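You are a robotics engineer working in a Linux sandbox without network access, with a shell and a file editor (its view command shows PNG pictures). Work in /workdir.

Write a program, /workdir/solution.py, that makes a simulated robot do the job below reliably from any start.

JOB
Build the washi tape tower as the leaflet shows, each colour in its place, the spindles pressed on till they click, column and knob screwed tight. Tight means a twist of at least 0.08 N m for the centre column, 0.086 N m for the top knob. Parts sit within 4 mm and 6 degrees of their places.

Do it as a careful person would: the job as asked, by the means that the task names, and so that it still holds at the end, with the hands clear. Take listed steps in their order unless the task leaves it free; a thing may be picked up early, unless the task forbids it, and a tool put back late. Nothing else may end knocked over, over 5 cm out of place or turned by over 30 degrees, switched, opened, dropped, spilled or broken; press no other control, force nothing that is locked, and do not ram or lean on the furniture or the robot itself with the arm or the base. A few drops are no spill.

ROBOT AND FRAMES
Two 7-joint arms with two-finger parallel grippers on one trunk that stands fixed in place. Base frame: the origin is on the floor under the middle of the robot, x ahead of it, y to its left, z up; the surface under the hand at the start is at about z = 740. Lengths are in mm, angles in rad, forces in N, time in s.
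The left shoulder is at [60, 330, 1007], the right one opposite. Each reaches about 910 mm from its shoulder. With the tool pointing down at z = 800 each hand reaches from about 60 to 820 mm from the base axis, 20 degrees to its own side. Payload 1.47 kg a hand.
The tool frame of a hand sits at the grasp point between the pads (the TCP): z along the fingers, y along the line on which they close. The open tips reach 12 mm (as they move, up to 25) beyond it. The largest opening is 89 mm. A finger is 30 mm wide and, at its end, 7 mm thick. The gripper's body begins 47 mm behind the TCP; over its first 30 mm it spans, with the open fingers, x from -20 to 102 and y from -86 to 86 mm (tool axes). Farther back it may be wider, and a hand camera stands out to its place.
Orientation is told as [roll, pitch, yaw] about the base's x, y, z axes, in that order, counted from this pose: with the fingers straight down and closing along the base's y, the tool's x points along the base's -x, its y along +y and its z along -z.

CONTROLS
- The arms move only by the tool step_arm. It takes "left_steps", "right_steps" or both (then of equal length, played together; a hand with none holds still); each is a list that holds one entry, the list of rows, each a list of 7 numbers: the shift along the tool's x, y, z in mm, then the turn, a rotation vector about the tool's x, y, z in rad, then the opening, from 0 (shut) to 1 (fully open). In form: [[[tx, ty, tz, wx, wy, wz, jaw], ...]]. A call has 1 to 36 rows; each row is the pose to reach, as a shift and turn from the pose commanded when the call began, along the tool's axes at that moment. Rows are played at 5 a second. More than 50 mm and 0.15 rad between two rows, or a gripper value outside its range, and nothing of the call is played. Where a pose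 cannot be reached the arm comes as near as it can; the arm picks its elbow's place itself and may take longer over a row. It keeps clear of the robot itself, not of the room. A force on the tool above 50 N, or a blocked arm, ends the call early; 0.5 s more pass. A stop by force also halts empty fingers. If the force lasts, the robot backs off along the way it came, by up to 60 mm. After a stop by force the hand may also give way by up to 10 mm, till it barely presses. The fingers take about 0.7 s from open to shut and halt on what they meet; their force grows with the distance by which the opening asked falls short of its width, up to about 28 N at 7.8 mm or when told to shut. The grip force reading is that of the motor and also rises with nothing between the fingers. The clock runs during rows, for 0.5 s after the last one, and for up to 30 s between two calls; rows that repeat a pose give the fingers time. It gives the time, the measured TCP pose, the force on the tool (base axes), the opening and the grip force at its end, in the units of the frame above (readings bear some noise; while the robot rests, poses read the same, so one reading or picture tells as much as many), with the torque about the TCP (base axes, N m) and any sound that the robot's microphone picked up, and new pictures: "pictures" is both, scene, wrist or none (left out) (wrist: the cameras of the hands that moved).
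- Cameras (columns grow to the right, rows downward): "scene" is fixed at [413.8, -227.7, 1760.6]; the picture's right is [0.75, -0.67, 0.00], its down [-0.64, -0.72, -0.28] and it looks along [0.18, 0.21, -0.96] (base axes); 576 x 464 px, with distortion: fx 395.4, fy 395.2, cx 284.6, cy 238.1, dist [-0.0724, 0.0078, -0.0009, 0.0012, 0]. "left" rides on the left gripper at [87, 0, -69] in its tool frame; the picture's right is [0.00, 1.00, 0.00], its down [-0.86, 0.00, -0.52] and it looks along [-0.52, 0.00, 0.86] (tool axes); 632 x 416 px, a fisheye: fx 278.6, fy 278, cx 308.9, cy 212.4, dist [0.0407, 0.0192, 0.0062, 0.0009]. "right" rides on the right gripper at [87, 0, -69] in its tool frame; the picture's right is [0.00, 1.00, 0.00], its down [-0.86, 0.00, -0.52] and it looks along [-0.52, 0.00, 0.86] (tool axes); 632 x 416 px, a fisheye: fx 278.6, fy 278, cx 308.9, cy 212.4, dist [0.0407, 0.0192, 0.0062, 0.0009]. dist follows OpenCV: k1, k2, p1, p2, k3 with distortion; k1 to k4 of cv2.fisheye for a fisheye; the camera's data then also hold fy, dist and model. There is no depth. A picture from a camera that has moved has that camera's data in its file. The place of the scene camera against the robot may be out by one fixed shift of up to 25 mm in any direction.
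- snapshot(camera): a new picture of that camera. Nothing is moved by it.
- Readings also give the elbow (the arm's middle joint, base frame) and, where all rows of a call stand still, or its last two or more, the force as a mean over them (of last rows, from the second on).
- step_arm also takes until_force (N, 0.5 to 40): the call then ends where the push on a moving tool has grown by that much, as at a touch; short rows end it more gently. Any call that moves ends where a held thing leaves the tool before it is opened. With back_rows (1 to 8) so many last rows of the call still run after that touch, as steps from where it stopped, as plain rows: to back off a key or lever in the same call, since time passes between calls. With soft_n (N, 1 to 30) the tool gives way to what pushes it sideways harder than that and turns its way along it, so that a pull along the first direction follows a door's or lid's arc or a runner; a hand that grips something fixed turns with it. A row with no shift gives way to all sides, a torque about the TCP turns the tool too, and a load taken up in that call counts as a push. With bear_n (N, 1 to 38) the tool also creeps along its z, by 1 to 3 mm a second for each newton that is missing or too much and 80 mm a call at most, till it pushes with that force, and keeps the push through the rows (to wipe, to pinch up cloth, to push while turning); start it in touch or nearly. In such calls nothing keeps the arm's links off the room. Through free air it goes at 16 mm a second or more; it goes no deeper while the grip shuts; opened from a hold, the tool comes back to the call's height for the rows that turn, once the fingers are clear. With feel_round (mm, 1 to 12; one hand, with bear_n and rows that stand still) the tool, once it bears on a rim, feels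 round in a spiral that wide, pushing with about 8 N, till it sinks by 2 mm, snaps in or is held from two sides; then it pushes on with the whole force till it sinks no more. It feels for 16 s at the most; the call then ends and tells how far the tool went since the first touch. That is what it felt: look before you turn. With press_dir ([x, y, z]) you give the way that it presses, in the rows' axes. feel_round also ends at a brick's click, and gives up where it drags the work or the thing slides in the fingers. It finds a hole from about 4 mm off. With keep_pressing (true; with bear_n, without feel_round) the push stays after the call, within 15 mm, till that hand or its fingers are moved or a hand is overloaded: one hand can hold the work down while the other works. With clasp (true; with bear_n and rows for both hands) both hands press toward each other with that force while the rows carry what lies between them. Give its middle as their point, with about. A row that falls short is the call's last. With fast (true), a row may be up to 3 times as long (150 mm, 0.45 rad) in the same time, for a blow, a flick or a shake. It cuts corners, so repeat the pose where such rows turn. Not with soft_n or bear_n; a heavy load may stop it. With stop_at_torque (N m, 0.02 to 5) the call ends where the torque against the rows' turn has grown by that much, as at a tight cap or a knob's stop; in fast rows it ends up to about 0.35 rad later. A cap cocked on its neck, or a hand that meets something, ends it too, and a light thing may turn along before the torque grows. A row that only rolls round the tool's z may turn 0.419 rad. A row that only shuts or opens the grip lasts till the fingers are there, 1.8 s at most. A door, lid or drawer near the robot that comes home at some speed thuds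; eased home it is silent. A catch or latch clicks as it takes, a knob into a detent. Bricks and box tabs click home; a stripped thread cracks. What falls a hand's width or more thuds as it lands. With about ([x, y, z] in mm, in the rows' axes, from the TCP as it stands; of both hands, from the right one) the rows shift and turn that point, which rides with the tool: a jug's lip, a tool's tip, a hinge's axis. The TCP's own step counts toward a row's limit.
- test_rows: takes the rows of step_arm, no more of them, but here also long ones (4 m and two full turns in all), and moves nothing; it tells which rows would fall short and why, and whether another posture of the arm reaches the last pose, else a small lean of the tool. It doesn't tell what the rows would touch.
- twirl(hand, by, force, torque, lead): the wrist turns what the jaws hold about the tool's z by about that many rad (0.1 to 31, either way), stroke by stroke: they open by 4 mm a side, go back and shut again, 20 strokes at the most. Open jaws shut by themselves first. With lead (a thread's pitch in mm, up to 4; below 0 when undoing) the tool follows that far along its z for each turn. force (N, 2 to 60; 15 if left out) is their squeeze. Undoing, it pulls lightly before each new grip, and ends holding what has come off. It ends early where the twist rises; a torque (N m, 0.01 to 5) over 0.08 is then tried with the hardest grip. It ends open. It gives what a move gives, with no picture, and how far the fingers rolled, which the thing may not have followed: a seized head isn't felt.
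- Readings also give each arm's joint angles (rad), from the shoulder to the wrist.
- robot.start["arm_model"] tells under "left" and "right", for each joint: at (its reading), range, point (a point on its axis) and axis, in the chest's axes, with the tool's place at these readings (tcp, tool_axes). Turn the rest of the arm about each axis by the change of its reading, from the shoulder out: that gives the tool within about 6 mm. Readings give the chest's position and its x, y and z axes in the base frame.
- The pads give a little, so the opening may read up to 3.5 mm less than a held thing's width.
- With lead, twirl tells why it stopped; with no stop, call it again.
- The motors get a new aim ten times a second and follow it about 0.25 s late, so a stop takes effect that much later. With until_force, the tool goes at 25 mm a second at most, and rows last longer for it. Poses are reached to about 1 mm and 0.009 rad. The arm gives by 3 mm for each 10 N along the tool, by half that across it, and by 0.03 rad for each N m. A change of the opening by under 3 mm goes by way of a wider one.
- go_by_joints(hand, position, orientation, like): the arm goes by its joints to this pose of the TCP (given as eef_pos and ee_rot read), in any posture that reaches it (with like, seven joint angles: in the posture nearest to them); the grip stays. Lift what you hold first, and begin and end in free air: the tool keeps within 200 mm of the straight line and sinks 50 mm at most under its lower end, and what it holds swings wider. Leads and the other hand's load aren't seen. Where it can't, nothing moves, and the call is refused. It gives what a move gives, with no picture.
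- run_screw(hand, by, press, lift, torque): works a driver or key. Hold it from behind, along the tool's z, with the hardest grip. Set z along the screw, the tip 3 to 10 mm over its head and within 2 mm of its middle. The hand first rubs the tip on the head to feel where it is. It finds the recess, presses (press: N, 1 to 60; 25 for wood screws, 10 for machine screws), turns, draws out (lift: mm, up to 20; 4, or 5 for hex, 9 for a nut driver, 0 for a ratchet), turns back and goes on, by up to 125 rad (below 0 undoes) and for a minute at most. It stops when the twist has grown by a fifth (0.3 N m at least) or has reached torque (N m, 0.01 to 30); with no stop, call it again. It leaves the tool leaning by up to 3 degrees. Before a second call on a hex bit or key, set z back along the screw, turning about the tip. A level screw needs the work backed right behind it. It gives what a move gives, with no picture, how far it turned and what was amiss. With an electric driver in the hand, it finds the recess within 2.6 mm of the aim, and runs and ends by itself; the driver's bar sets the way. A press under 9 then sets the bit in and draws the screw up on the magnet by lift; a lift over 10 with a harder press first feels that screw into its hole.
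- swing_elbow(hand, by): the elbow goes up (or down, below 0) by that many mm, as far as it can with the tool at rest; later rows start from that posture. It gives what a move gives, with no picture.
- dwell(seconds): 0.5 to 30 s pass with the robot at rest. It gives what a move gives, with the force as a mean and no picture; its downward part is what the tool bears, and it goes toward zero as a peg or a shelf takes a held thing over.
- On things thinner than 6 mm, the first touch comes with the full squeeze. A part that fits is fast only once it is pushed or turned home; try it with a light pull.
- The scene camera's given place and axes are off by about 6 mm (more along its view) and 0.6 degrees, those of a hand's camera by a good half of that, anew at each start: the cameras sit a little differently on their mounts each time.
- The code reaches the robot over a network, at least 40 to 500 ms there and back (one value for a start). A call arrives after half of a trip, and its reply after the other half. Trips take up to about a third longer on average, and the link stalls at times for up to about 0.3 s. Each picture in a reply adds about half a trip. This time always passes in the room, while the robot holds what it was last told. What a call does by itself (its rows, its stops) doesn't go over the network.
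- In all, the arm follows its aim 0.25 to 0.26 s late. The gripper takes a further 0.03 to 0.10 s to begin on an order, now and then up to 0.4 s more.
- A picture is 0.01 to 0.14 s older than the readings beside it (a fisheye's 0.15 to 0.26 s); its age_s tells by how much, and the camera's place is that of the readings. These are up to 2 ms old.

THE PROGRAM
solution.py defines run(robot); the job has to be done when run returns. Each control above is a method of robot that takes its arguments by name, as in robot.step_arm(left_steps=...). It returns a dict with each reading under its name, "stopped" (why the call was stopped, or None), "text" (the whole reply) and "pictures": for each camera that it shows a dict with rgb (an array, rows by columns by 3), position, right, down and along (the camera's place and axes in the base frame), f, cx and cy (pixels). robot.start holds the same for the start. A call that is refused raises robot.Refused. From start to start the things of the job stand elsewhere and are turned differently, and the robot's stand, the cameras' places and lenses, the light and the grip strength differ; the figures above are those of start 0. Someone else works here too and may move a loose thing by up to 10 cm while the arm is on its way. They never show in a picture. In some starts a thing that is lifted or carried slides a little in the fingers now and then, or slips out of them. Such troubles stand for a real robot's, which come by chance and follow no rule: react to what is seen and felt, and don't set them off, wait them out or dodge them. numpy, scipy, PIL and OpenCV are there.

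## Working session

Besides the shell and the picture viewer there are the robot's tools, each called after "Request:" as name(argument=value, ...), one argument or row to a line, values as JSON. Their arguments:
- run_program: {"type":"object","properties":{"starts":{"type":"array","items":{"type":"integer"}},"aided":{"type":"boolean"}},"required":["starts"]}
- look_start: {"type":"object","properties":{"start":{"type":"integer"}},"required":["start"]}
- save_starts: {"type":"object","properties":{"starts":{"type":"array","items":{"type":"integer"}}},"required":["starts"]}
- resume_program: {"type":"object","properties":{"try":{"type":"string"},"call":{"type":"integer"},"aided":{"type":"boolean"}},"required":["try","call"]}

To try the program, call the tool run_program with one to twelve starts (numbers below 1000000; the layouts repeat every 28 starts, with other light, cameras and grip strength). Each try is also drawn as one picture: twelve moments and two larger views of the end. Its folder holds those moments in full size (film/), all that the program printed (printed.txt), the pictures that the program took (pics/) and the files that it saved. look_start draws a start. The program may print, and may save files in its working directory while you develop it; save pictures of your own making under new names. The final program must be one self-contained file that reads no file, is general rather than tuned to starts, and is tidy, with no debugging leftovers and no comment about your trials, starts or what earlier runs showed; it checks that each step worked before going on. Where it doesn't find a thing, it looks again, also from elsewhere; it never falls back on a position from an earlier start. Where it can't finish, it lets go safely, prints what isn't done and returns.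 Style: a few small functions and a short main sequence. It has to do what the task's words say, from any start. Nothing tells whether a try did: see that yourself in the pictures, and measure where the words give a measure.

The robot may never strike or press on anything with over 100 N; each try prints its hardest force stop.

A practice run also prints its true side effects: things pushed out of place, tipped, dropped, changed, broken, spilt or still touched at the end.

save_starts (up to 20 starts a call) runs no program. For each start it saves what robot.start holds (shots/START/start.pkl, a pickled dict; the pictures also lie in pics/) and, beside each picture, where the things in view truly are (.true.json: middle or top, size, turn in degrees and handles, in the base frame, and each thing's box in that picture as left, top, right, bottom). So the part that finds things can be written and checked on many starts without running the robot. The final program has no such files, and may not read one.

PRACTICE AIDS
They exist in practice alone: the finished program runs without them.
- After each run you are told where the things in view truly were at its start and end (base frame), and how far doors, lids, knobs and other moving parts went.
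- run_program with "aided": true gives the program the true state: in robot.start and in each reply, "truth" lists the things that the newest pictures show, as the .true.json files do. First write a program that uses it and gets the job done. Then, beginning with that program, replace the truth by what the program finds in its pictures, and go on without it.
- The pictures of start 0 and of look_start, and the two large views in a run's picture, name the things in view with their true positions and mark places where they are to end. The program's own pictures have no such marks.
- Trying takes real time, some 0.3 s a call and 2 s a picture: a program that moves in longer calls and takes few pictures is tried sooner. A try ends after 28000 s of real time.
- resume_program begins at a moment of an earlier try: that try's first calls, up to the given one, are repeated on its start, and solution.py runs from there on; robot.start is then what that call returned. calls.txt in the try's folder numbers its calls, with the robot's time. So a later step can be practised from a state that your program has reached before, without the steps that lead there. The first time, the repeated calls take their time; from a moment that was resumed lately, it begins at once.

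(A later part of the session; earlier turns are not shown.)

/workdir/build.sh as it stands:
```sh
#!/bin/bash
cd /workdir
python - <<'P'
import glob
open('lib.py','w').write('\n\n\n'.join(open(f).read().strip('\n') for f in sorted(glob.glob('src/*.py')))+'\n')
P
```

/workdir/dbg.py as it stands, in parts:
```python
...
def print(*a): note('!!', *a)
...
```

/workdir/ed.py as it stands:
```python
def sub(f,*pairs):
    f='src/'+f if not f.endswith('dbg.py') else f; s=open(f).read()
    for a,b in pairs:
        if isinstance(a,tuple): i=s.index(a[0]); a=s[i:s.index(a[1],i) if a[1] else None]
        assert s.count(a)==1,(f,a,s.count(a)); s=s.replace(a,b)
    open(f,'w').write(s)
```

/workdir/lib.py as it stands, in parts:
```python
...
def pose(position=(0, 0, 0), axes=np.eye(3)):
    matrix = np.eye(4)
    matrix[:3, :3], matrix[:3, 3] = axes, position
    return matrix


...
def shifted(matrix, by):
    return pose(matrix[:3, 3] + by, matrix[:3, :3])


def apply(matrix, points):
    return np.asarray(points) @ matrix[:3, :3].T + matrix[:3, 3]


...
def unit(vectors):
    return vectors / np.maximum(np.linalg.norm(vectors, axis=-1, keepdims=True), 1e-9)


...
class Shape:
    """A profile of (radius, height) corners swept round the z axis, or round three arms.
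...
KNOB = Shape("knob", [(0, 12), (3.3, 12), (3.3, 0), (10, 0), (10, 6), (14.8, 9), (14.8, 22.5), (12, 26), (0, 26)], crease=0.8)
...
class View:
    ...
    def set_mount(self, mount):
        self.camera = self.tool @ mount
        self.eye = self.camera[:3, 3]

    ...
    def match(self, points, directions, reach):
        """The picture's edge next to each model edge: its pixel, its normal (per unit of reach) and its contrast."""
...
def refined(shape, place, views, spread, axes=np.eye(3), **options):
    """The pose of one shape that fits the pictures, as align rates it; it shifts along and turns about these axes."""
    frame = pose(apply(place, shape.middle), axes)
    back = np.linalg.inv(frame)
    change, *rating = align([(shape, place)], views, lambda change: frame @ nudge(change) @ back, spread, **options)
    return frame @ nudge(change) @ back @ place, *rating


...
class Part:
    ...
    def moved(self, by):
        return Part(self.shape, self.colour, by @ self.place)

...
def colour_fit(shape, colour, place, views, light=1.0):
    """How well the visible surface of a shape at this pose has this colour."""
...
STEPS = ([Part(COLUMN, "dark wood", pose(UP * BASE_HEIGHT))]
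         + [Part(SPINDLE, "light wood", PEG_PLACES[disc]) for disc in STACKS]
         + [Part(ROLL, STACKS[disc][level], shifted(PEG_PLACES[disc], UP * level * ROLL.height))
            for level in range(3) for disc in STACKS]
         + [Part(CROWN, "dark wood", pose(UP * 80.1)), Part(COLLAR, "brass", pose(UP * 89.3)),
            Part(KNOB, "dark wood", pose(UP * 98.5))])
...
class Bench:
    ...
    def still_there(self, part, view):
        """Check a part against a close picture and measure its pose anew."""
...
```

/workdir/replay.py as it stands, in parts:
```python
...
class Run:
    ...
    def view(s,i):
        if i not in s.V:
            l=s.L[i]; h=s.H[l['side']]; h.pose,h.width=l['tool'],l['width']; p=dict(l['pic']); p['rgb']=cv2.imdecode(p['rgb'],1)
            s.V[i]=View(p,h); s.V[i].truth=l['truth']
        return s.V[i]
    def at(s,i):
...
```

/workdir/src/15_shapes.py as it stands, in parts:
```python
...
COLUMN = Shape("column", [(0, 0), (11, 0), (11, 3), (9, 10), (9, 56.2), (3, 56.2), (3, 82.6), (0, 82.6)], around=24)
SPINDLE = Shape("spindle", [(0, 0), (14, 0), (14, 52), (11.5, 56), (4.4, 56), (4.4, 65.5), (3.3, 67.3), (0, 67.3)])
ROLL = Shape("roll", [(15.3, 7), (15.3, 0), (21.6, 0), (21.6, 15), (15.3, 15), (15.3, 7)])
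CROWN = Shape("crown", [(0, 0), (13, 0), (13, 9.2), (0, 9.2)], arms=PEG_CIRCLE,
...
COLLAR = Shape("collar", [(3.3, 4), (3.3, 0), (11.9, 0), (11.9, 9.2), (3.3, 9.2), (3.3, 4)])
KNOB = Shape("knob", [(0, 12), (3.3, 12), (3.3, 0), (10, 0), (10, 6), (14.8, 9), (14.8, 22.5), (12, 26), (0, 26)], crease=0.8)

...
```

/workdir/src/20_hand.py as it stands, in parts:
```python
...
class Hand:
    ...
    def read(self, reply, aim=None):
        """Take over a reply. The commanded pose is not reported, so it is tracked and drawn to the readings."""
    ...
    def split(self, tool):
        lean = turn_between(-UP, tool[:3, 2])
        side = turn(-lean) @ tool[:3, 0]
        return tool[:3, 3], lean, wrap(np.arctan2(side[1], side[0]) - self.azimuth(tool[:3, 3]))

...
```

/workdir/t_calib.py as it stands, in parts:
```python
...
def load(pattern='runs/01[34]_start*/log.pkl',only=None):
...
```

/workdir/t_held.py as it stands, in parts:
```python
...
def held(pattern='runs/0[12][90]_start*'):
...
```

View /workdir/view/k2.png

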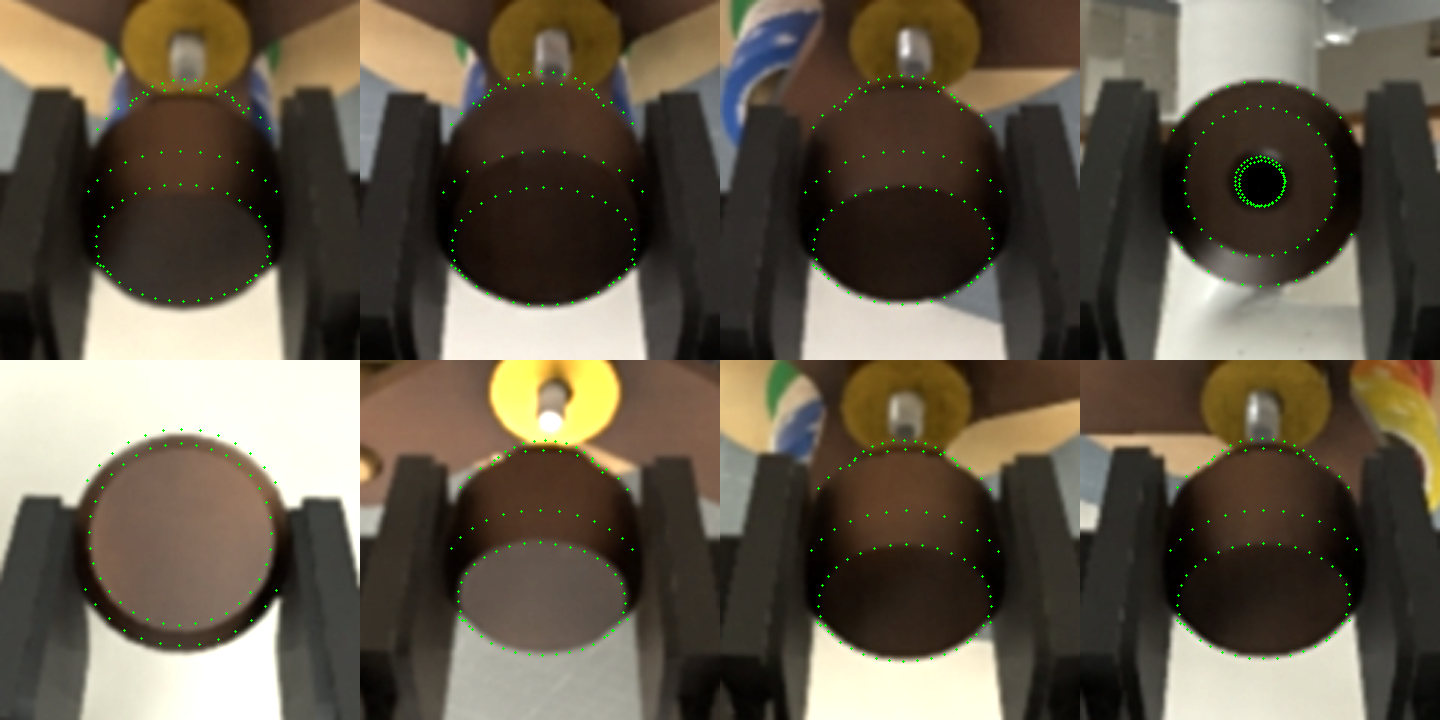

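```bash
cd /workdir && cat > t_k3.py <<'E'
from t_held import *
D=[(l['view'](),h) for l,h,t in held() if h.load.shape is KNOB]
def mk(p,crease=0.8):
    rn,hn,h1,R,h2,rt,H=p
    return Shape("knob",[(0,12),(3.3,12),(3.3,0),(rn,0),(rn,hn),(R,h1),(R,h2),(rt,H),(0,H)],crease=crease)
def score(p,crease=0.8,show=False):
    sh=mk(p,crease)
    R=[refined(sh,h.pose@h.load.place,[v],[.7,.3,.4,.003,.005,.003],h.pose[:3,:3],reaches=(4,3,2)) for v,h in D]
    if show:
        d=np.array([(np.linalg.inv(h.pose)@r[0]-h.load.place)[:3,3] for r,(v,h) in zip(R,D)]); print(np.median(d,0),d.std(0),np.round([r[1] for r in R],2))
    return np.mean([r[1] for r in R])
p=np.array([10,6,9,14.8,22.5,12,26.]); best=score(p,show=True); print(best, score(p,0.5))
for it in range(3):
    for k in range(7):
        for s in (1,-1):
            while True:
                q=p.copy(); q[k]+=s*(0.8 if k in(1,2,4) else 0.3)
                v=score(q)
                if v>best+0.001: best,p=v,q
                else: break
    print(p,best,flush=True)
score(p,show=True); print(score(p,0.5))
E
time python t_k3.py
```

```text
[-0.25  0.07  0.06] [0.39 0.06 0.21] [0.6  0.53 0.64 0.84 0.92 0.66 0.6  0.65 0.62 0.64 0.51 0.66 0.66 0.53 0.83 0.93 0.65 0.64 0.61 0.79 0.34 0.65 0.66 0.57 0.56 0.55]
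0.6480261223239528 0.6985997816522279
[10.   4.4  9.8 14.5 22.5 12.  26. ] 0.7078811041786625
[10.   5.2  9.  14.5 22.5 12.  26. ] 0.7319974403247939
[ 9.7  4.4  9.  14.5 22.5 12.  26. ] 0.7417735073400906
[-0.15  0.08  0.03] [0.37 0.05 0.23] [0.75 0.53 0.85 0.57 0.78 0.84 0.83 0.85 0.8  0.86 0.58 0.87 0.84 0.64 0.69 0.76 0.85 0.84 0.6  0.63 0.38 0.86 0.75 0.81 0.75 0.75]
0.726028236876762
real	0m7.997s
user	0m7.995s
sys	0m0.187s
```

```bash
cd /workdir && cat > t_k4.py <<'E'
from t_held import *
ALL=list(held())
def tune(name,mk,p,steps,every=1):
    D=[(l['view'](),h) for l,h,t in ALL if h.load.shape.name==name][::every]
    def score(p,show=False):
        sh=mk(*p)
        R=[refined(sh,h.pose@h.load.place,[v],[.7,.3,.4,.003,.005,.003],h.pose[:3,:3],reaches=(4,3,2)) for v,h in D]
        if show:
            d=np.array([(np.linalg.inv(h.pose)@r[0]-h.load.place)[:3,3] for r,(v,h) in zip(R,D)]); print(name,p,np.median(d,0),d.std(0),np.percentile([r[1] for r in R],[5,25,50,75]).round(2),flush=True)
        return np.mean([r[1] for r in R])
    p=np.array(p,float); best=score(p,True)
    for it in range(2):
        for k in range(len(p)):
            for s in (1,-1):
                while True:
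                    q=p.copy(); q[k]+=s*steps[k]
                    v=score(q)
                    if v>best+0.002: best,p=v,q
                    else: break
    score(p,True)
tune('roll',lambda i,o,h:Shape('roll',[(i,7),(i,0),(o,0),(o,h),(i,h),(i,7)]),[15.3,21.6,15],[.2,.2,.2],3)
tune('collar',lambda i,o,h:Shape('collar',[(i,4),(i,0),(o,0),(o,h),(i,h),(i,4)]),[3.3,11.9,9.2],[.15,.15,.15])
tune('spindle',lambda R,h1,r1,h2,rp,h3,r3,H:Shape('spindle',[(0,0),(R,0),(R,h1),(r1,h2),(rp,h2),(rp,h3),(r3,H),(0,H)]),[14,52,11.5,56,4.4,65.5,3.3,67.3],[.2,.5,.3,.3,.2,.4,.3,.3],2)
tune('column',lambda R,h1,h2,r,h3,rs,H:Shape('column',[(0,0),(R,0),(R,h1),(r,h2),(r,h3),(rs,h3),(rs,H),(0,H)],around=24),[11,3,10,9,56.2,3,82.6],[.2,.5,1,.2,.3,.2,.3])
E
time python t_k4.py
```

```text
roll [15.3 21.6 15. ] [-0.57  0.06 -0.16] [0.29 0.09 0.1 ] [0.47 0.65 0.68 0.72]
roll [15.7 21.4 14.8] [-0.48  0.08 -0.22] [0.31 0.08 0.12] [0.49 0.69 0.74 0.78]
collar [ 3.3 11.9  9.2] [-0.28  0.08 -0.11] [0.17 0.06 0.06] [0.83 0.85 0.86 0.91]
collar [ 3.3  11.9   9.05] [-0.33  0.07 -0.16] [0.17 0.06 0.05] [0.84 0.85 0.86 0.91]
spindle [14.  52.  11.5 56.   4.4 65.5  3.3 67.3] [-0.64  0.07  0.01] [0.29 0.1  0.13] [0.5  0.65 0.7  0.77]
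spindle [13.8 52.  11.5 56.   4.4 65.1  3.  67. ] [-0.55  0.06 -0.21] [0.29 0.11 0.18] [0.59 0.7  0.78 0.81]
column [11.   3.  10.   9.  56.2  3.  82.6] [-0.33  0.06 -0.03] [0.38 0.08 0.14] [0.66 0.71 0.78 0.82]
column [11.   2.5 10.   9.  56.2  3.  82. ] [-0.34  0.08 -0.06] [0.36 0.08 0.14] [0.67 0.73 0.78 0.83]
real	0m18.876s
user	0m18.445s
sys	0m0.588s
```

```bash
cd /workdir && cat > t_k5.py <<'E'
from t_held import *
ALL=list(held())
R={}
for l,h,t in ALL:
    if not t: continue
    v=l['view'](); sh=h.load.shape; pl=h.pose@h.load.place
    r=refined(sh,pl,[v],[.5,.2,.1,.003,.005,.003],h.pose[:3,:3],reaches=(4,3,2,2))[0]
    A=h.pose[:3,:3]
    R.setdefault(sh.name,[]).append(np.r_[(apply(pl,sh.middle)-t['centre'])@A,(apply(r,sh.middle)-t['centre'])@A])
for k,v in R.items():
    v=np.array(v); print(k,len(v),'plan',np.median(v[:,:3],0),'mad',1.48*np.median(abs(v[:,:3]-np.median(v[:,:3],0)),0),'fit',np.median(v[:,3:],0),1.48*np.median(abs(v[:,3:]-np.median(v[:,3:],0)),0))
# tower error in the tool frame
E=[]
for d in sorted(glob.glob('runs/020_start*')):
    L=pickle.load(open(d+'/log.pkl','rb'))
    for a,b in zip(L,L[1:]):
        T=[t for t in a['truth'] if 'base' in t['name']]
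        if a['load'] and T and a['base'] is not None and not np.allclose(a['base'],b['base']):
            E.append((b['base'][:3,3]-T[0]['centre'])*[1,1,0]@a['tool'][:3,:3])
E=np.array(E); print('tower',len(E),np.median(E,0),E.std(0))
E
time python t_k5.py
```

```text
column 24 plan [0.03 0.01 0.7 ] mad [0.47 0.4  0.31] fit [-0.37  0.04  0.69] [0.3  0.44 0.31]
spindle 64 plan [ 0.09 -0.03  0.24] mad [0.49 0.38 0.34] fit [-0.4  -0.01  0.23] [0.55 0.41 0.34]
roll 132 plan [-0.07 -0.02  0.57] mad [0.55 0.31 0.45] fit [-0.63  0.01  0.56] [0.58 0.31 0.45]
crown 15 plan [-0.44  0.07  0.3 ] mad [0.71 0.32 0.34] fit [-0.38  0.13  0.24] [0.26 0.39 0.34]
collar 13 plan [0.18 0.1  0.29] mad [0.4  0.25 0.33] fit [-0.08  0.13  0.26] [0.47 0.19 0.33]
tower 198 [ 0.1  -0.06 -0.  ] [0.31 0.31 0.04]
real	0m6.815s
user	0m6.625s
sys	0m0.308s
```

```bash
cd /workdir && cat > t_k6.py <<'E'
from t_held import *
ALL=[(l,h,t,l['view']()) for l,h,t in list(held())[::3] if t]
ray=unit(np.array([-87,0,181.]))
for dl in (-2,-1,0,1,2):
    R={}
    for l,h,t,v in ALL:
        v.set_mount(shifted(h.mount,dl*ray)); sh=h.load.shape; pl=h.pose@h.load.place
        r=refined(sh,pl,[v],[.5,.2,.1,.003,.005,.003],h.pose[:3,:3],reaches=(4,3,2,2))
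        R.setdefault(sh.name,[]).append([r[1],((apply(r[0],sh.middle)-t['centre'])@h.pose[:3,:3])[0]])
    print(dl,{k:np.median(v,0).round(2).tolist() for k,v in R.items()})
E
time python t_k6.py; grep -h calib runs/020*/trace.txt | head -24
```

```text
-2 {'column': [0.64, -0.78], 'spindle': [0.51, -0.88], 'roll': [0.46, -0.92], 'crown': [0.51, -0.69], 'collar': [0.83, -0.41]}
-1 {'column': [0.73, -0.76], 'spindle': [0.68, -0.92], 'roll': [0.61, -0.88], 'crown': [0.67, -0.65], 'collar': [0.89, -0.12]}
0 {'column': [0.76, -0.41], 'spindle': [0.68, -0.51], 'roll': [0.67, -0.72], 'crown': [0.83, -0.55], 'collar': [0.9, 0.2]}
1 {'column': [0.74, -0.13], 'spindle': [0.62, 0.0], 'roll': [0.64, -0.32], 'crown': [0.84, -0.51], 'collar': [0.9, 0.55]}
2 {'column': [0.69, 0.06], 'spindle': [0.54, 0.05], 'roll': [0.56, -0.09], 'crown': [0.67, -0.43], 'collar': [0.86, 0.86]}
 calib right su0.88 [-1.7  0.8 -4.4] [632.2 -38.8]
 calib left su0.84 [ 0.4 -0.3  0.4] [632.  -38.7]
 calib right su0.87 [-0.4 -0.1 -2.4] [638.1 -46.9]
 calib left su0.86 [ 0.8 -1.9  1.7] [638.1 -47. ]
 calib right su0.87 [ 4.1 -3.1  3.4] [632.2 -88.6]
 calib left su0.84 [ 0.8  3.7 -3.4] [632.1 -88.8]
 calib right su0.83 [-1.7  4.9  2.9] [649.9  98.3]
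 calib left su0.87 [5.6 1.  2.7] [649.9  98.4]
 calib right su0.88 [ 2.  -2.1  1.2] [624.  -85.6]
 calib left su0.83 [ 3.   0.3 -3.3] [624.1 -85.6]
 calib right su0.86 [-1.4  0.2 -2.8] [632.1  11.1]
 calib left su0.87 [ 2.   4.2 -3.7] [632.   11.1]
 calib right su0.86 [-0.3  0.3  2.5] [632.  -38.7]
 calib left su0.84 [-0.1 -1.5 -2.6] [631.9 -38.7]
 calib right su0.86 [-2.2  4.  -4.3] [632.1 -38.7]
 calib left su0.85 [ 1.6 -5.1 -7.5] [632. -39.]
 calib right su0.89 [-1.4  3.5  0.7] [ 632.1 -138.7]
 calib left su0.86 [-0.6 -1.  -2.6] [ 632.1 -138.8]
 calib right su0.86 [-4.2 -3.8 -1.2] [631.9  11.1]
 calib left su0.86 [-3.2 -0.7 -2.4] [631.9  10.9]
 calib right su0.89 [ 0.1 -3.   1.6] [631.9 -38.8]
 calib left su0.85 [ 1.5 -1.9  1.8] [631.9 -38.8]
 calib right su0.87 [-0.5 -3.   9.4] [ 632.  -138.7]
 calib left su0.85 [-0.8  0.7  4.2] [ 632.2 -138.7]
real	0m6.808s
user	0m6.514s
sys	0m0.405s
```

```bash
cd /workdir && cat solution.py | tail -40; ls runs/021*; head -50 runs/021_start8/printed.txt | cut -c1-150
```

```text
    bench = Bench(robot)
    try:
        prepare(bench)
        for step in STEPS:
            carry_out(bench, step)
        print("The tower is built.")
    except (Setback, robot.Refused) as setback:
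        print(f"Stopped: {setback}. Not done: {', '.join(step.name for step in STEPS if step not in bench.built)}.")
    withdraw(bench)


def run(robot):
    np.set_printoptions(suppress=True, linewidth=200)
    out, C = [], {}
    class Spy:
        start, Refused = robot.start, robot.Refused
        def __getattr__(self, name):
            def call(**kw):
                r = getattr(robot, name)(**kw)
                side = kw.get('hand') or ('left' if 'left_steps' in kw else 'right')
                M = pose(r[side + '_eef_pos'], Rotation.from_euler("xyz", r[side + "_ee_rot"]).as_matrix() @ POINTING_DOWN)
                if name == 'go_by_joints':
                    C[side] = pose(kw['position'], Rotation.from_euler('xyz', kw['orientation']).as_matrix() @ POINTING_DOWN); d = 0
                else:
                    row = np.array(kw[side + '_steps'][0][-1]); C[side] = C[side] @ nudge(row[:6]); d = np.linalg.norm(row[:3])
                out.append([side[0], name[:4], round(d), (M - C[side])[:3, 3].round(1), (1000 * rotation_vector(M[:3, :3] @ C[side][:3, :3].T)).round(), r['stopped'] or ''])
                return r
            return call
    b = Bench(Spy()); rng = np.random.default_rng(1)
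    for h in b.hands: C[h.side] = h.pose
    _read = Hand.read
    def read(self, reply, aim=None):
        _read(self, reply, aim); out[-1] += ['miss', (self.pose - aim)[:3, 3].round(1)]; return reply
    Hand.read = read
    for h in b.hands:
        b.use(h)
        for k in range(6):
            t = h.reaching_out([rng.uniform(380, 680), h.sign * rng.uniform(0, 350), 960], 0, rng.uniform(-1, 1))
            h.travel(t, 960, rest=4); h.move(shifted(t, -110 * UP), until_force=7); h.move(opening=0); h.move(opening=60)
    open('out.txt', 'w').write('\n'.join(' '.join(map(str, l)) for l in out))
calls.txt
film
film.png
out.txt
pics
printed.txt
solution.py
```

```bash
cd /workdir && ls runs | tail -5; head -36 runs/021_start8/out.txt | cut -c1-150; grep -h "commanded pose" runs/020*/trace.txt | sed 's/.*\] //; s/[0-9.]\+/N/g' | sort | uniq -c | sort -rn | head
```

```text
020_start5
020_start6
020_start7
020_start8
021_start8
l go_b 0 [ 0.  -0.1  0.1] [ 2.  1. -2.]  miss [ 0.  -0.1  0.1]
l step 241 [ 0.4  0.3 -1.5] [ 1. -1. -2.]  miss [ 0.1  0.3 -1.8]
l step 109 [-1.   2.  -0.6] [ 1. -4. -1.]  miss [-1.5  1.6  0.3]
l step 0 [-1.   2.1 -0.6] [ 1. -4. -1.]  miss [-0.4  0.5  0.1]
l step 0 [-1.   2.1 -0.6] [ 1. -4. -1.]  miss [-0.2  0.3  0. ]
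l step 110 [-0.8  0.5  1.7] [ 1. -1. -1.]  miss [ 0.5 -1.3  2.3]
l step 260 [ 0.6 -0.7 -1.8] [-0. -0.  1.]  miss [ 1.9 -1.2 -2.9]
l step 108 [-5.6  0.1 -0.2] [-2.  1.  2.]  miss [-6.   0.6  1.1]
l step 0 [-5.   0.2 -0.1] [-2.  1.  4.]  miss [0.  0.2 0.2]
l step 0 [-5.   0.2 -0.1] [-2.  1.  4.]  miss [0.  0.1 0.1]
l step 109 [-2.  -0.5 -1.5] [-3. -1.  4.]  miss [ 3.  -0.8 -1.3]
l step 48 [-1.6 -0.7 -0.1] [ 3.  3. -2.]  miss [ 1.1 -0.2  1.3]
l step 111 [ 0.1 -0.4 -1. ] [-4.  1. -3.]  miss [ 2.3 -0.1 -0.4]
l step 0 [ 0.2 -0.4 -0.7] [-4.  1. -3.]  miss [ 0.7 -0.   0.2]
l step 0 [ 0.2 -0.5 -0.7] [-4.  1. -3.]  miss [ 0.4 -0.1  0.1]
l step 110 [ 1.4 -1.9 -2.6] [-4.  1. -3.]  miss [ 1.3 -1.9 -1.8]
l step 272 [ 0.5  1.8 -0.3] [ 4.  2. -2.]  miss [-1.   2.5  2.1]
l step 112 [-0.5 -0.4  1. ] [ 5. -1. -2.]  miss [-1.  -2.1  1.7]
l step 0 [-0.6 -0.4  1. ] [ 5. -1. -2.]  miss [-0.3 -0.4  0.4]
l step 0 [-0.6 -0.4  1. ] [ 5. -1. -2.]  miss [-0.2 -0.3  0.2]
l step 108 [ 1.2 -0.8  1.3] [ 3. -5. -2.]  miss [1.8 0.  0.4]
l step 92 [ 0.3  0.5 -0.7] [-1. -1. -0.]  miss [-0.3  1.4 -2.3]
l step 108 [-1.8 -0.6  0. ] [-4.  4.  2.]  miss [-2.2 -0.7  0.2]
l step 0 [-2.  -0.8  0.2] [ 1. -2.  1.]  miss [-0.8 -0.4  0.3]
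l step 0 [-2.  -0.8  0.1] [ 1. -2.  1.]  miss [-0.5 -0.2  0.1]
l step 110 [-0.1  3.6  1.7] [ 1. -6.  2.]  miss [1.7 4.4 1.6]
l step 235 [0.6 0.8 0.8] [ 3. -1.  1.]  miss [ 0.5 -2.3 -0.7]
l step 109 [-1.  -3.6  2.8] [-1. -1. -1.]  miss [-1.5 -5.3  1.8]
l step 0 [-1.  -3.5  2.9] [-1. -1. -1.]  miss [-0.2 -0.4  0.3]
l step 0 [-1.  -3.6  2.9] [-1. -1. -1.]  miss [-0.1 -0.4  0.2]
l step 78 [-1.5 -0.3  2.7] [-1. -1. -1.]  miss [-0.6  3.1 -0.1]
l step 370 [ 0.1 -2.4  1.6] [-2.  1.  3.]  miss [ 1.3 -1.8 -0.4]
r go_b 0 [ 0.  -0.3 -0.1] [-2. -1. -1.]  miss [ 0.  -0.3 -0.1]
r step 187 [-0.1 -1.1 -1.1] [-1.  2. -4.]  miss [-0.4 -0.7 -0.8]
r step 110 [-0.4  0.4  0. ] [ 1.  4. -6.]  miss [-0.2  1.2  0.7]
r step 0 [-0.7  0.2 -0.4] [1. 4. 1.]  miss [-0.4  0.3 -0.1]
     78 stopped in row N (right hand): the force on the tool changed by as much as was asked; the commanded pose now lies on the row's line, as far along as the tool got
     54 stopped in row N (left hand): the force on the tool changed by as much as was asked; the commanded pose now lies on the row's line, as far along as the tool got
      2 heard: snap stopped in row N (right hand): the force on the tool changed by as much as was asked; the commanded pose now lies on the row's line, as far along as the tool got
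      1 heard: thud stopped in row N (left hand): the held thing left the tool; the commanded pose is now the measured one
      1 heard: snap stopped in row N (left hand): the force on the tool changed by as much as was asked; the commanded pose now lies on the row's line, as far along as the tool got
```

```bash
cd /workdir && sed -n 335,395p runs/020_start0/trace.txt | cut -c1-150 | sed 's/ j \[.*\]//' ; echo; grep -h "   low.*stop" runs/020*/trace.txt | grep -v "column\|knob" | awk '{$2="";print}' | sort | head -70
```

```text
  tower su0.54 d[ 0.1 -0.2] r-0.0 err[ 0.6  0.1 -0.1] tilt0/0
      #237 t607 r 2 uf [644.7, -62.1, 887.2] w 26.1 F [-0.6, 0.4, -0.5] right joints allow a turn about the too
      #238 t608 r 1  [644.7, -62.2, 884.0] w 26.1 F [-0.5, -0.1, 0.3] right joints allow a turn about the tool'
      #239 t611 r 11 uf [645.3, -62.3, 874.8] w 26.1 F [0.4, -0.9, 0.1] right joints allow a turn about the too
   low #239 crown [-0.8 -0.3 19.8] 
      #240 t611 r 1  [645.2, -62.0, 868.4] w 26.1 F [0.2, 0.0, 0.4] right joints allow a turn about the tool's 
      #241 t612 r 1  [645.0, -62.0, 867.6] w 26.1 F [-0.3, 0.2, -0.6] right joints allow a turn about the tool'
      #242 t613 r 1  [644.5, -63.0, 867.6] w 26.1 F [0.0, 0.4, -0.6] right joints allow a turn about the tool's
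      #243 t615 r 11 uf [643.7, -63.2, 864.0] w 26.1 F [0.8, 0.7, 0.4] right joints allow a turn about the tool
   low #243 crown [0.6 0.5 9. ] stop
      #244 t616 r 1  [644.4, -62.2, 868.2] w 26.1 F [-0.7, -0.3, 0.6] right joints allow a turn about the tool'
      #245 t617 r 1  [645.5, -62.9, 867.9] w 26.1 F [-0.1, 0.2, -0.7] right joints allow a turn about the tool'
      #246 t618 r 1  [644.7, -62.2, 867.7] w 26.1 F [-0.2, -0.2, -1.0] right joints allow a turn about the tool
      #247 t620 r 11 uf [645.1, -61.6, 864.7] w 26.1 F [-1.0, -0.9, 0.7] right joints allow a turn about the to
   low #247 crown [ 0.  -0.7  9.8] stop
      #248 t620 r 1  [644.8, -63.2, 869.2] w 26.1 F [0.8, 0.3, -0.3] right joints allow a turn about the tool's
      #249 t621 r 1  [644.9, -63.3, 869.3] w 26.1 F [0.7, 0.1, -0.9] right joints allow a turn about the tool's
      #250 t622 r 1  [643.7, -62.4, 869.1] w 26.1 F [-0.2, -0.9, -0.8] right joints allow a turn about the tool
      #251 t622 r 1  [643.8, -62.6, 869.1] w 26.1 F [-0.8, 0.0, -0.6] right joints allow a turn about the tool'
      #252 t625 r 11 uf [643.7, -63.3, 864.4] w 26.1 F [1.2, 1.5, 0.9] right joints allow a turn about the tool
   low #252 crown [0.2 0.4 9.4] stop
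      #253 t626 r 1  [644.5, -62.6, 868.2] w 26.1 F [-1.0, 0.0, 0.3] right joints allow a turn about the tool's
      #254 t627 r 1  [645.8, -62.2, 868.6] w 26.1 F [-0.1, 0.5, 0.4] right joints allow a turn about the tool's
      #255 t629 r 11 uf [645.6, -61.7, 865.7] w 26.1 F [-0.5, 0.1, 0.9] right joints allow a turn about the too
   low #255 crown [-0.1 -0.3 10.7] stop
      #256 t630 r 1  [643.4, -63.7, 867.7] w 26.1 F [-0.3, 0.3, -1.5] right joints allow a turn about the tool'
      #257 t632 r 11 uf [643.6, -63.3, 865.6] w 26.1 F [0.4, 0.6, 1.2] right joints allow a turn about the tool
   low #257 crown [-0.4 -0.1 10.7] stop
!! Trying again: the crown does not go on.
      #258 t632 r 1  [643.6, -63.2, 865.6] w 26.1 F [0.0, 0.4, 0.4] right joints allow a turn about the tool's 
      #259 t633 r 2  [641.4, -62.1, 931.3] w 26.1 F [0.1, 0.0, -0.8] right joints allow a turn about the tool's
      #260 t637 r go_by_joints  [641.5, -62.0, 930.6] w 26.1 F [0.3, -0.5, -0.2]
      #261 t639 r 7  [629.9, -39.6, 961.0] w 26.1 F [-0.5, -0.4, -1.0] right joints allow a turn about the tool's z of
      #262 t641 r go_by_joints  [630.3, -39.1, 960.1] w 26.1 F [0.3, 0.0, -0.8]
      #263 t643 r 5  [630.5, -39.2, 960.3] w 26.1 F [-0.7, -0.2, -0.6] right joints allow a turn about the tool
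      #264 t645 r go_by_joints  [631.0, -38.9, 960.0] w 26.1 F [0.5, 0.6, -0.9]
      #265 t646 r 5  [631.0, -39.0, 959.9] w 26.1 F [-0.2, -0.6, -1.0] right joints allow a turn about the tool
  tower su0.37 d[0. 0.] r0.0 err[ 0.6  0.1 -0.1] tilt0/0
  tower su0.37 d[0. 0.] r0.0 err[ 0.6  0.1 -0.1] tilt0/0
 found 0 of 0 v51
      #266 t650 r 10  [643.5, -63.0, 904.9] w 26.1 F [0.2, 0.0, -0.3] right joints allow a turn about the tool'
  load #266 v54 crown w26.1 su0.88/0.88 d[-0.  0. -0.] r0.0 err[ 0.  -0.4  0.5] tilt0/0
  tower su0.51 d[-0.2  0.2] r0.0 err[ 0.4  0.3 -0.1] tilt0/0
      #267 t652 r 2 uf [643.4, -63.2, 886.2] w 26.1 F [0.1, 0.6, -0.5] right joints allow a turn about the tool
      #268 t652 r 1  [644.5, -62.3, 883.9] w 26.1 F [0.0, 0.8, 0.2] right joints allow a turn about the tool's 
      #269 t655 r 11 uf [644.7, -61.8, 875.4] w 26.1 F [0.5, -0.2, -0.7] right joints allow a turn about the to
   low #269 crown [-0.4 -0.5 20.3] 
      #270 t656 r 1  [644.2, -61.7, 868.1] w 26.1 F [0.1, -0.2, 0.2] right joints allow a turn about the tool's
      #271 t657 r 1  [644.7, -62.5, 867.5] w 26.1 F [0.1, -0.8, -0.4] right joints allow a turn about the tool'
      #272 t658 r 1  [644.8, -62.5, 867.4] w 26.1 F [0.0, -0.8, -0.3] right joints allow a turn about the tool'
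      #273 t658 r 1  [643.8, -62.6, 868.6] w 26.1 F [-0.2, 0.1, -0.1] right joints allow a turn about the tool'
      #274 t661 r 11 uf [643.5, -62.8, 858.4] w 26.1 F [0.0, 0.1, 0.0] right joints allow a turn about the tool
   low #274 crown [0.7 0.2 3.5] 
      #275 t662 r 2 uf [643.8, -63.0, 854.7] w 26.1 F [-0.2, -1.0, 1.1] right joints allow a turn about the too
   low #275 crown [ 0.4  0.4 -0.2] 
      #276 t663 r 1  [643.8, -62.7, 854.1] w 34.6 F [0.2, -0.2, -0.4] right joints allow a turn about the tool'
      #277 t664 r 1  [644.3, -63.2, 896.3] w 34.6 F [-0.6, -0.2, -0.5] right joints allow a turn about the tool
      #278 t667 r 5  [645.0, -62.5, 897.2] w 34.6 F [-0.5, 0.6, 0.0] right joints allow a turn about the tool's
  seat #278 v55 crown r [630. -38. 834.] q0.65 d0.6 err[0.  0.3 0.6] tilt0/0 lean0
STEP collar #278 cpu63
      #279 t670 r go_by_joints  [644.3, -62.7, 896.8] w 34.6 F [0.3, 0.1, -0.2]

low  black roll [ 0.5 -0.9 -0.3] stop
low  black roll [ 1.1 -0.3 -0.5] stop
low  black roll [-0.2 0.6 8.8] stop
low  blue roll [ 0.8 1.1 -0.5] stop
low  blue roll [-0.9 1.6 22.2] stop
low  collar [ 0.1 0.3 -0.6] stop
low  collar [ 0.2 -0.3 3. ] stop
low  collar [-0.2 -0.1 -0.3] stop
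low  collar [-0.5 -0.1 -0.5] stop
low  collar [-0.7 -0.6 16.6] stop
low  crown [ 0. -0.7 9.8] stop
low  crown [ 0.5 0.5 -0.3] stop
low  crown [-0.1 -0.3 10.7] stop
low  crown [-0.4 -0.1 10.7] stop
low  crown [-0.5 0.5 -0.2] stop
low  crown [0.2 0.4 9.4] stop
low  crown [0.6 0.5 9. ] stop
low  green roll [-0.1 0.7 35.7] stop
low  green roll [-0.4 0.3 6.5] stop
low  orange roll [ 0.4 -0.1 -0.8] stop
low  orange roll [-0.1 -0.3 11.9] stop
low  pink roll [ 0.2 -0.4 -0.5] stop
low  pink roll [ 0.8 0.5 -0.5] stop
low  pink roll [-1. 0. -0.2] stop
low  pink roll [-1.4 -0.3 37.6] stop
low  purple roll [ 0.6 -0.8 51. ] stop
low  purple roll [ 1.4 -0.3 -0.9] stop
low  purple roll [ 236.9 -151.4 -33. ] stop
low  purple roll [-1. 0.2 -0.4] stop
low  red roll [ 0. -0.9 23.7] stop
low  red roll [ 0.4 0.6 50.5] stop
low  red roll [ 0.4 0.7 -0.9] stop
low  red roll [ 0.4 1.4 -0.5] stop
low  red roll [ 0.5 1.1 -0.5] stop
low  red roll [-0.1 -1. 48.2] stop
low  red roll [-0.5 1.1 -0.3] stop
low  spindle [ -0.4 -198.3 -23.1] stop
low  spindle [ -8.7 -171.7 -10.7] stop
low  spindle [ 0.1 -0.1 9.7] stop
low  spindle [ 0.1 -0.2 -0.3] stop
low  spindle [ 0.1 -0.3 8.1] stop
low  spindle [ 0.1 -0.6 8.5] stop
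low  spindle [ 0.2 -0.4 8.4] stop
low  spindle [ 0.3 -0. 8.8] stop
low  spindle [ 0.3 -0.1 8.2] stop
low  spindle [ 0.3 0. -0.5] stop
low  spindle [ 0.5 0. 10. ] stop
low  spindle [ 0.8 0.7 -0.4] stop
low  spindle [ 0.9 -0.2 8.4] stop
low  spindle [ 105.8 -108.1 -9.6] stop
low  spindle [ 105.8 -128.7 -11.2] stop
low  spindle [ 116.4 -106.3 -23.1] stop
low  spindle [ 137. -114.3 -23.2] stop
low  spindle [ 73.4 -139.4 -11.3] stop
low  spindle [ 76.4 -195.9 -23.3] stop
low  spindle [-0.2 -0. 9.2] stop
low  spindle [-0.2 -0.4 8.6] stop
low  spindle [-0.3 0.1 9.6] stop
low  spindle [-0.6 0. 8.4] stop
low  spindle [-0.6 2.3 11.7] stop
low  spindle [-223.3 92.3 -18.8] stop
low  spindle [-254.9 78.2 -34.5] stop
low  spindle [0.1 0.6 7.8] stop
low  spindle [0.2 0. 8.4] stop
low  spindle [0.2 0.2 6.2] stop
low  spindle [0.5 0.1 8.4] stop
low  spindle [0.6 0.1 9.3] stop
low  spindle [1. 0.7 9.2] stop
low  spindle [105.4 -67.9 -11.5] stop
low  spindle [136.5 -55.6 -22.6] stop
```

```bash
cd /workdir && python - <<'E'
from ed import sub
sub('15_shapes.py',
 ('SPINDLE = Shape("spindle", [(0, 0), (14, 0), (14, 52), (11.5, 56), (4.4, 56), (4.4, 65.5), (3.3, 67.3), (0, 67.3)])',
  'SPINDLE = Shape("spindle", [(0, 0), (13.9, 0), (13.9, 52), (11.5, 56), (4.4, 56), (4.4, 65.2), (3, 67.1), (0, 67.1)])'),
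 ('ROLL = Shape("roll", [(15.3, 7), (15.3, 0), (21.6, 0), (21.6, 15), (15.3, 15), (15.3, 7)])',
  'ROLL = Shape("roll", [(15.6, 7), (15.6, 0), (21.5, 0), (21.5, 15), (15.6, 15), (15.6, 7)])'),
 ('KNOB = Shape("knob", [(0, 12), (3.3, 12), (3.3, 0), (10, 0), (10, 6), (14.8, 9), (14.8, 22.5), (12, 26), (0, 26)], crease=0.8)',
  'KNOB = Shape("knob", [(0, 12), (3.3, 12), (3.3, 0), (9.8, 0), (9.8, 4.6), (14.5, 9), (14.5, 22.5), (12, 26), (0, 26)],\n             crease=0.8)'))
E
./build.sh && cat > t_seat.py <<'E'
from replay import *
import re,os
f='view/seats.pkl'
out=[]
for d in sorted(glob.glob('runs/020_start*')):
    r=Run(d[5:])
    T=open(d+'/trace.txt').read().split('\n')
    seen=set()
    for l in T:
        m=re.match(r'  seat #\d+ v(\d+)',l)
        if not m: continue
        i=int(m.group(1)); k=r.L[i]['built']
        if k in seen: continue
        seen.add(k)
        b=r.at(i); v=r.view(i); row=[d[9:],i,STEPS[k].name]
        def q(step):
            part=step.moved(b.base); b.still_there(part,v)
            c=[colour_fit(*part.kind,part.place,[v],light=x) for x in (1,.8,.6)]
            return [part.quality/np.sqrt(c[0]),*c,np.linalg.norm(part.middle-step.moved(b.base).middle)]
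        row.append(q(STEPS[k]))
        b.built=STEPS[:k+1]
        nxt=k+3 if k<10 else (k+1 if k>=12 else None)
        row.append(q(STEPS[nxt]) if nxt else None)
        out.append(row)
    del r
pickle.dump(out,open(f,'wb'))
for name in [s.name for s in STEPS[4:15]]:
    P=np.array([r[3] for r in out if r[2]==name]); N=np.array([r[4] for r in out if r[2]==name and r[4]])
    print(name.ljust(12),'min',P.min(0),'med',np.median(P,0),'| next max',N.max(0) if len(N) else '')
E
time python t_seat.py
```

```text
purple roll  min [0.6  0.16 0.3  0.45 0.51] med [0.69 0.32 0.48 0.51 0.8 ] | next max [0.52 0.03 0.05 0.07 1.4 ]
green roll   min [0.59 0.2  0.33 0.35 0.46] med [0.66 0.3  0.42 0.44 0.96] | next max [0.56 0.01 0.02 0.03 1.43]
red roll     min [0.51 0.25 0.4  0.44 0.5 ] med [0.71 0.29 0.44 0.51 0.85] | next max [0.49 0.15 0.21 0.24 1.27]
pink roll    min [0.73 0.18 0.25 0.26 0.36] med [0.78 0.28 0.39 0.38 0.73] | next max [0.41 0.09 0.05 0.02 1.56]
white roll   min [0.78 0.16 0.25 0.4  0.38] med [0.87 0.22 0.35 0.45 0.98] | next max [0.45 0.03 0.03 0.02 1.95]
orange roll  min [0.67 0.19 0.32 0.41 0.39] med [0.76 0.3  0.42 0.44 0.7 ] | next max [0.61 0.08 0.1  0.12 2.16]
black roll   min [0.6  0.12 0.22 0.25 0.13] med [0.75 0.31 0.39 0.31 0.52] | next max 
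blue roll    min [0.71 0.31 0.49 0.58 0.19] med [0.8  0.45 0.63 0.66 0.89] | next max 
yellow roll  min [0.63 0.22 0.37 0.49 0.25] med [0.76 0.44 0.58 0.56 0.82] | next max [0.35 0.26 0.17 0.08 1.33]
crown        min [0.7  0.46 0.34 0.19 0.44] med [0.78 0.63 0.49 0.26 0.64] | next max [0.19 0.04 0.07 0.1  1.06]
collar       min [0.71 0.07 0.17 0.36 0.2 ] med [0.81 0.29 0.46 0.55 0.79] | next max [0.23 0.43 0.32 0.18 2.68]
real	0m8.323s
user	0m8.079s
sys	0m0.278s
```

```bash
cd /workdir && python - <<'E'
import pickle,numpy as np
out=pickle.load(open('view/seats.pkl','rb'))
for tag,f in (('1',lambda q:q[0]*q[1]**.5),('.8',lambda q:q[0]*q[2]**.5),('.7',lambda q:q[0]*((q[2]+q[3])/2)**.5),('max',lambda q:q[0]*max(q[1:4])**.5),('max1,.6',lambda q:q[0]*max(q[1],q[3])**.5)):
    P=sorted(round(f(r[3]),2) for r in out); N=sorted(round(f(r[4]),2) for r in out if r[4])
    print(tag,np.array(P[:6]),np.array(N[-6:]))
E
```

```text
1 [0.19 0.24 0.25 0.26 0.28 0.29] [0.14 0.15 0.15 0.15 0.16 0.17]
.8 [0.29 0.32 0.33 0.34 0.37 0.38] [0.16 0.16 0.17 0.17 0.18 0.2 ]
.7 [0.34 0.36 0.37 0.37 0.37 0.38] [0.16 0.16 0.17 0.17 0.18 0.2 ]
max [0.35 0.38 0.4  0.4  0.4  0.41] [0.16 0.16 0.17 0.18 0.18 0.2 ]
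max1,.6 [0.35 0.38 0.39 0.39 0.4  0.4 ] [0.16 0.16 0.17 0.18 0.18 0.2 ]
```

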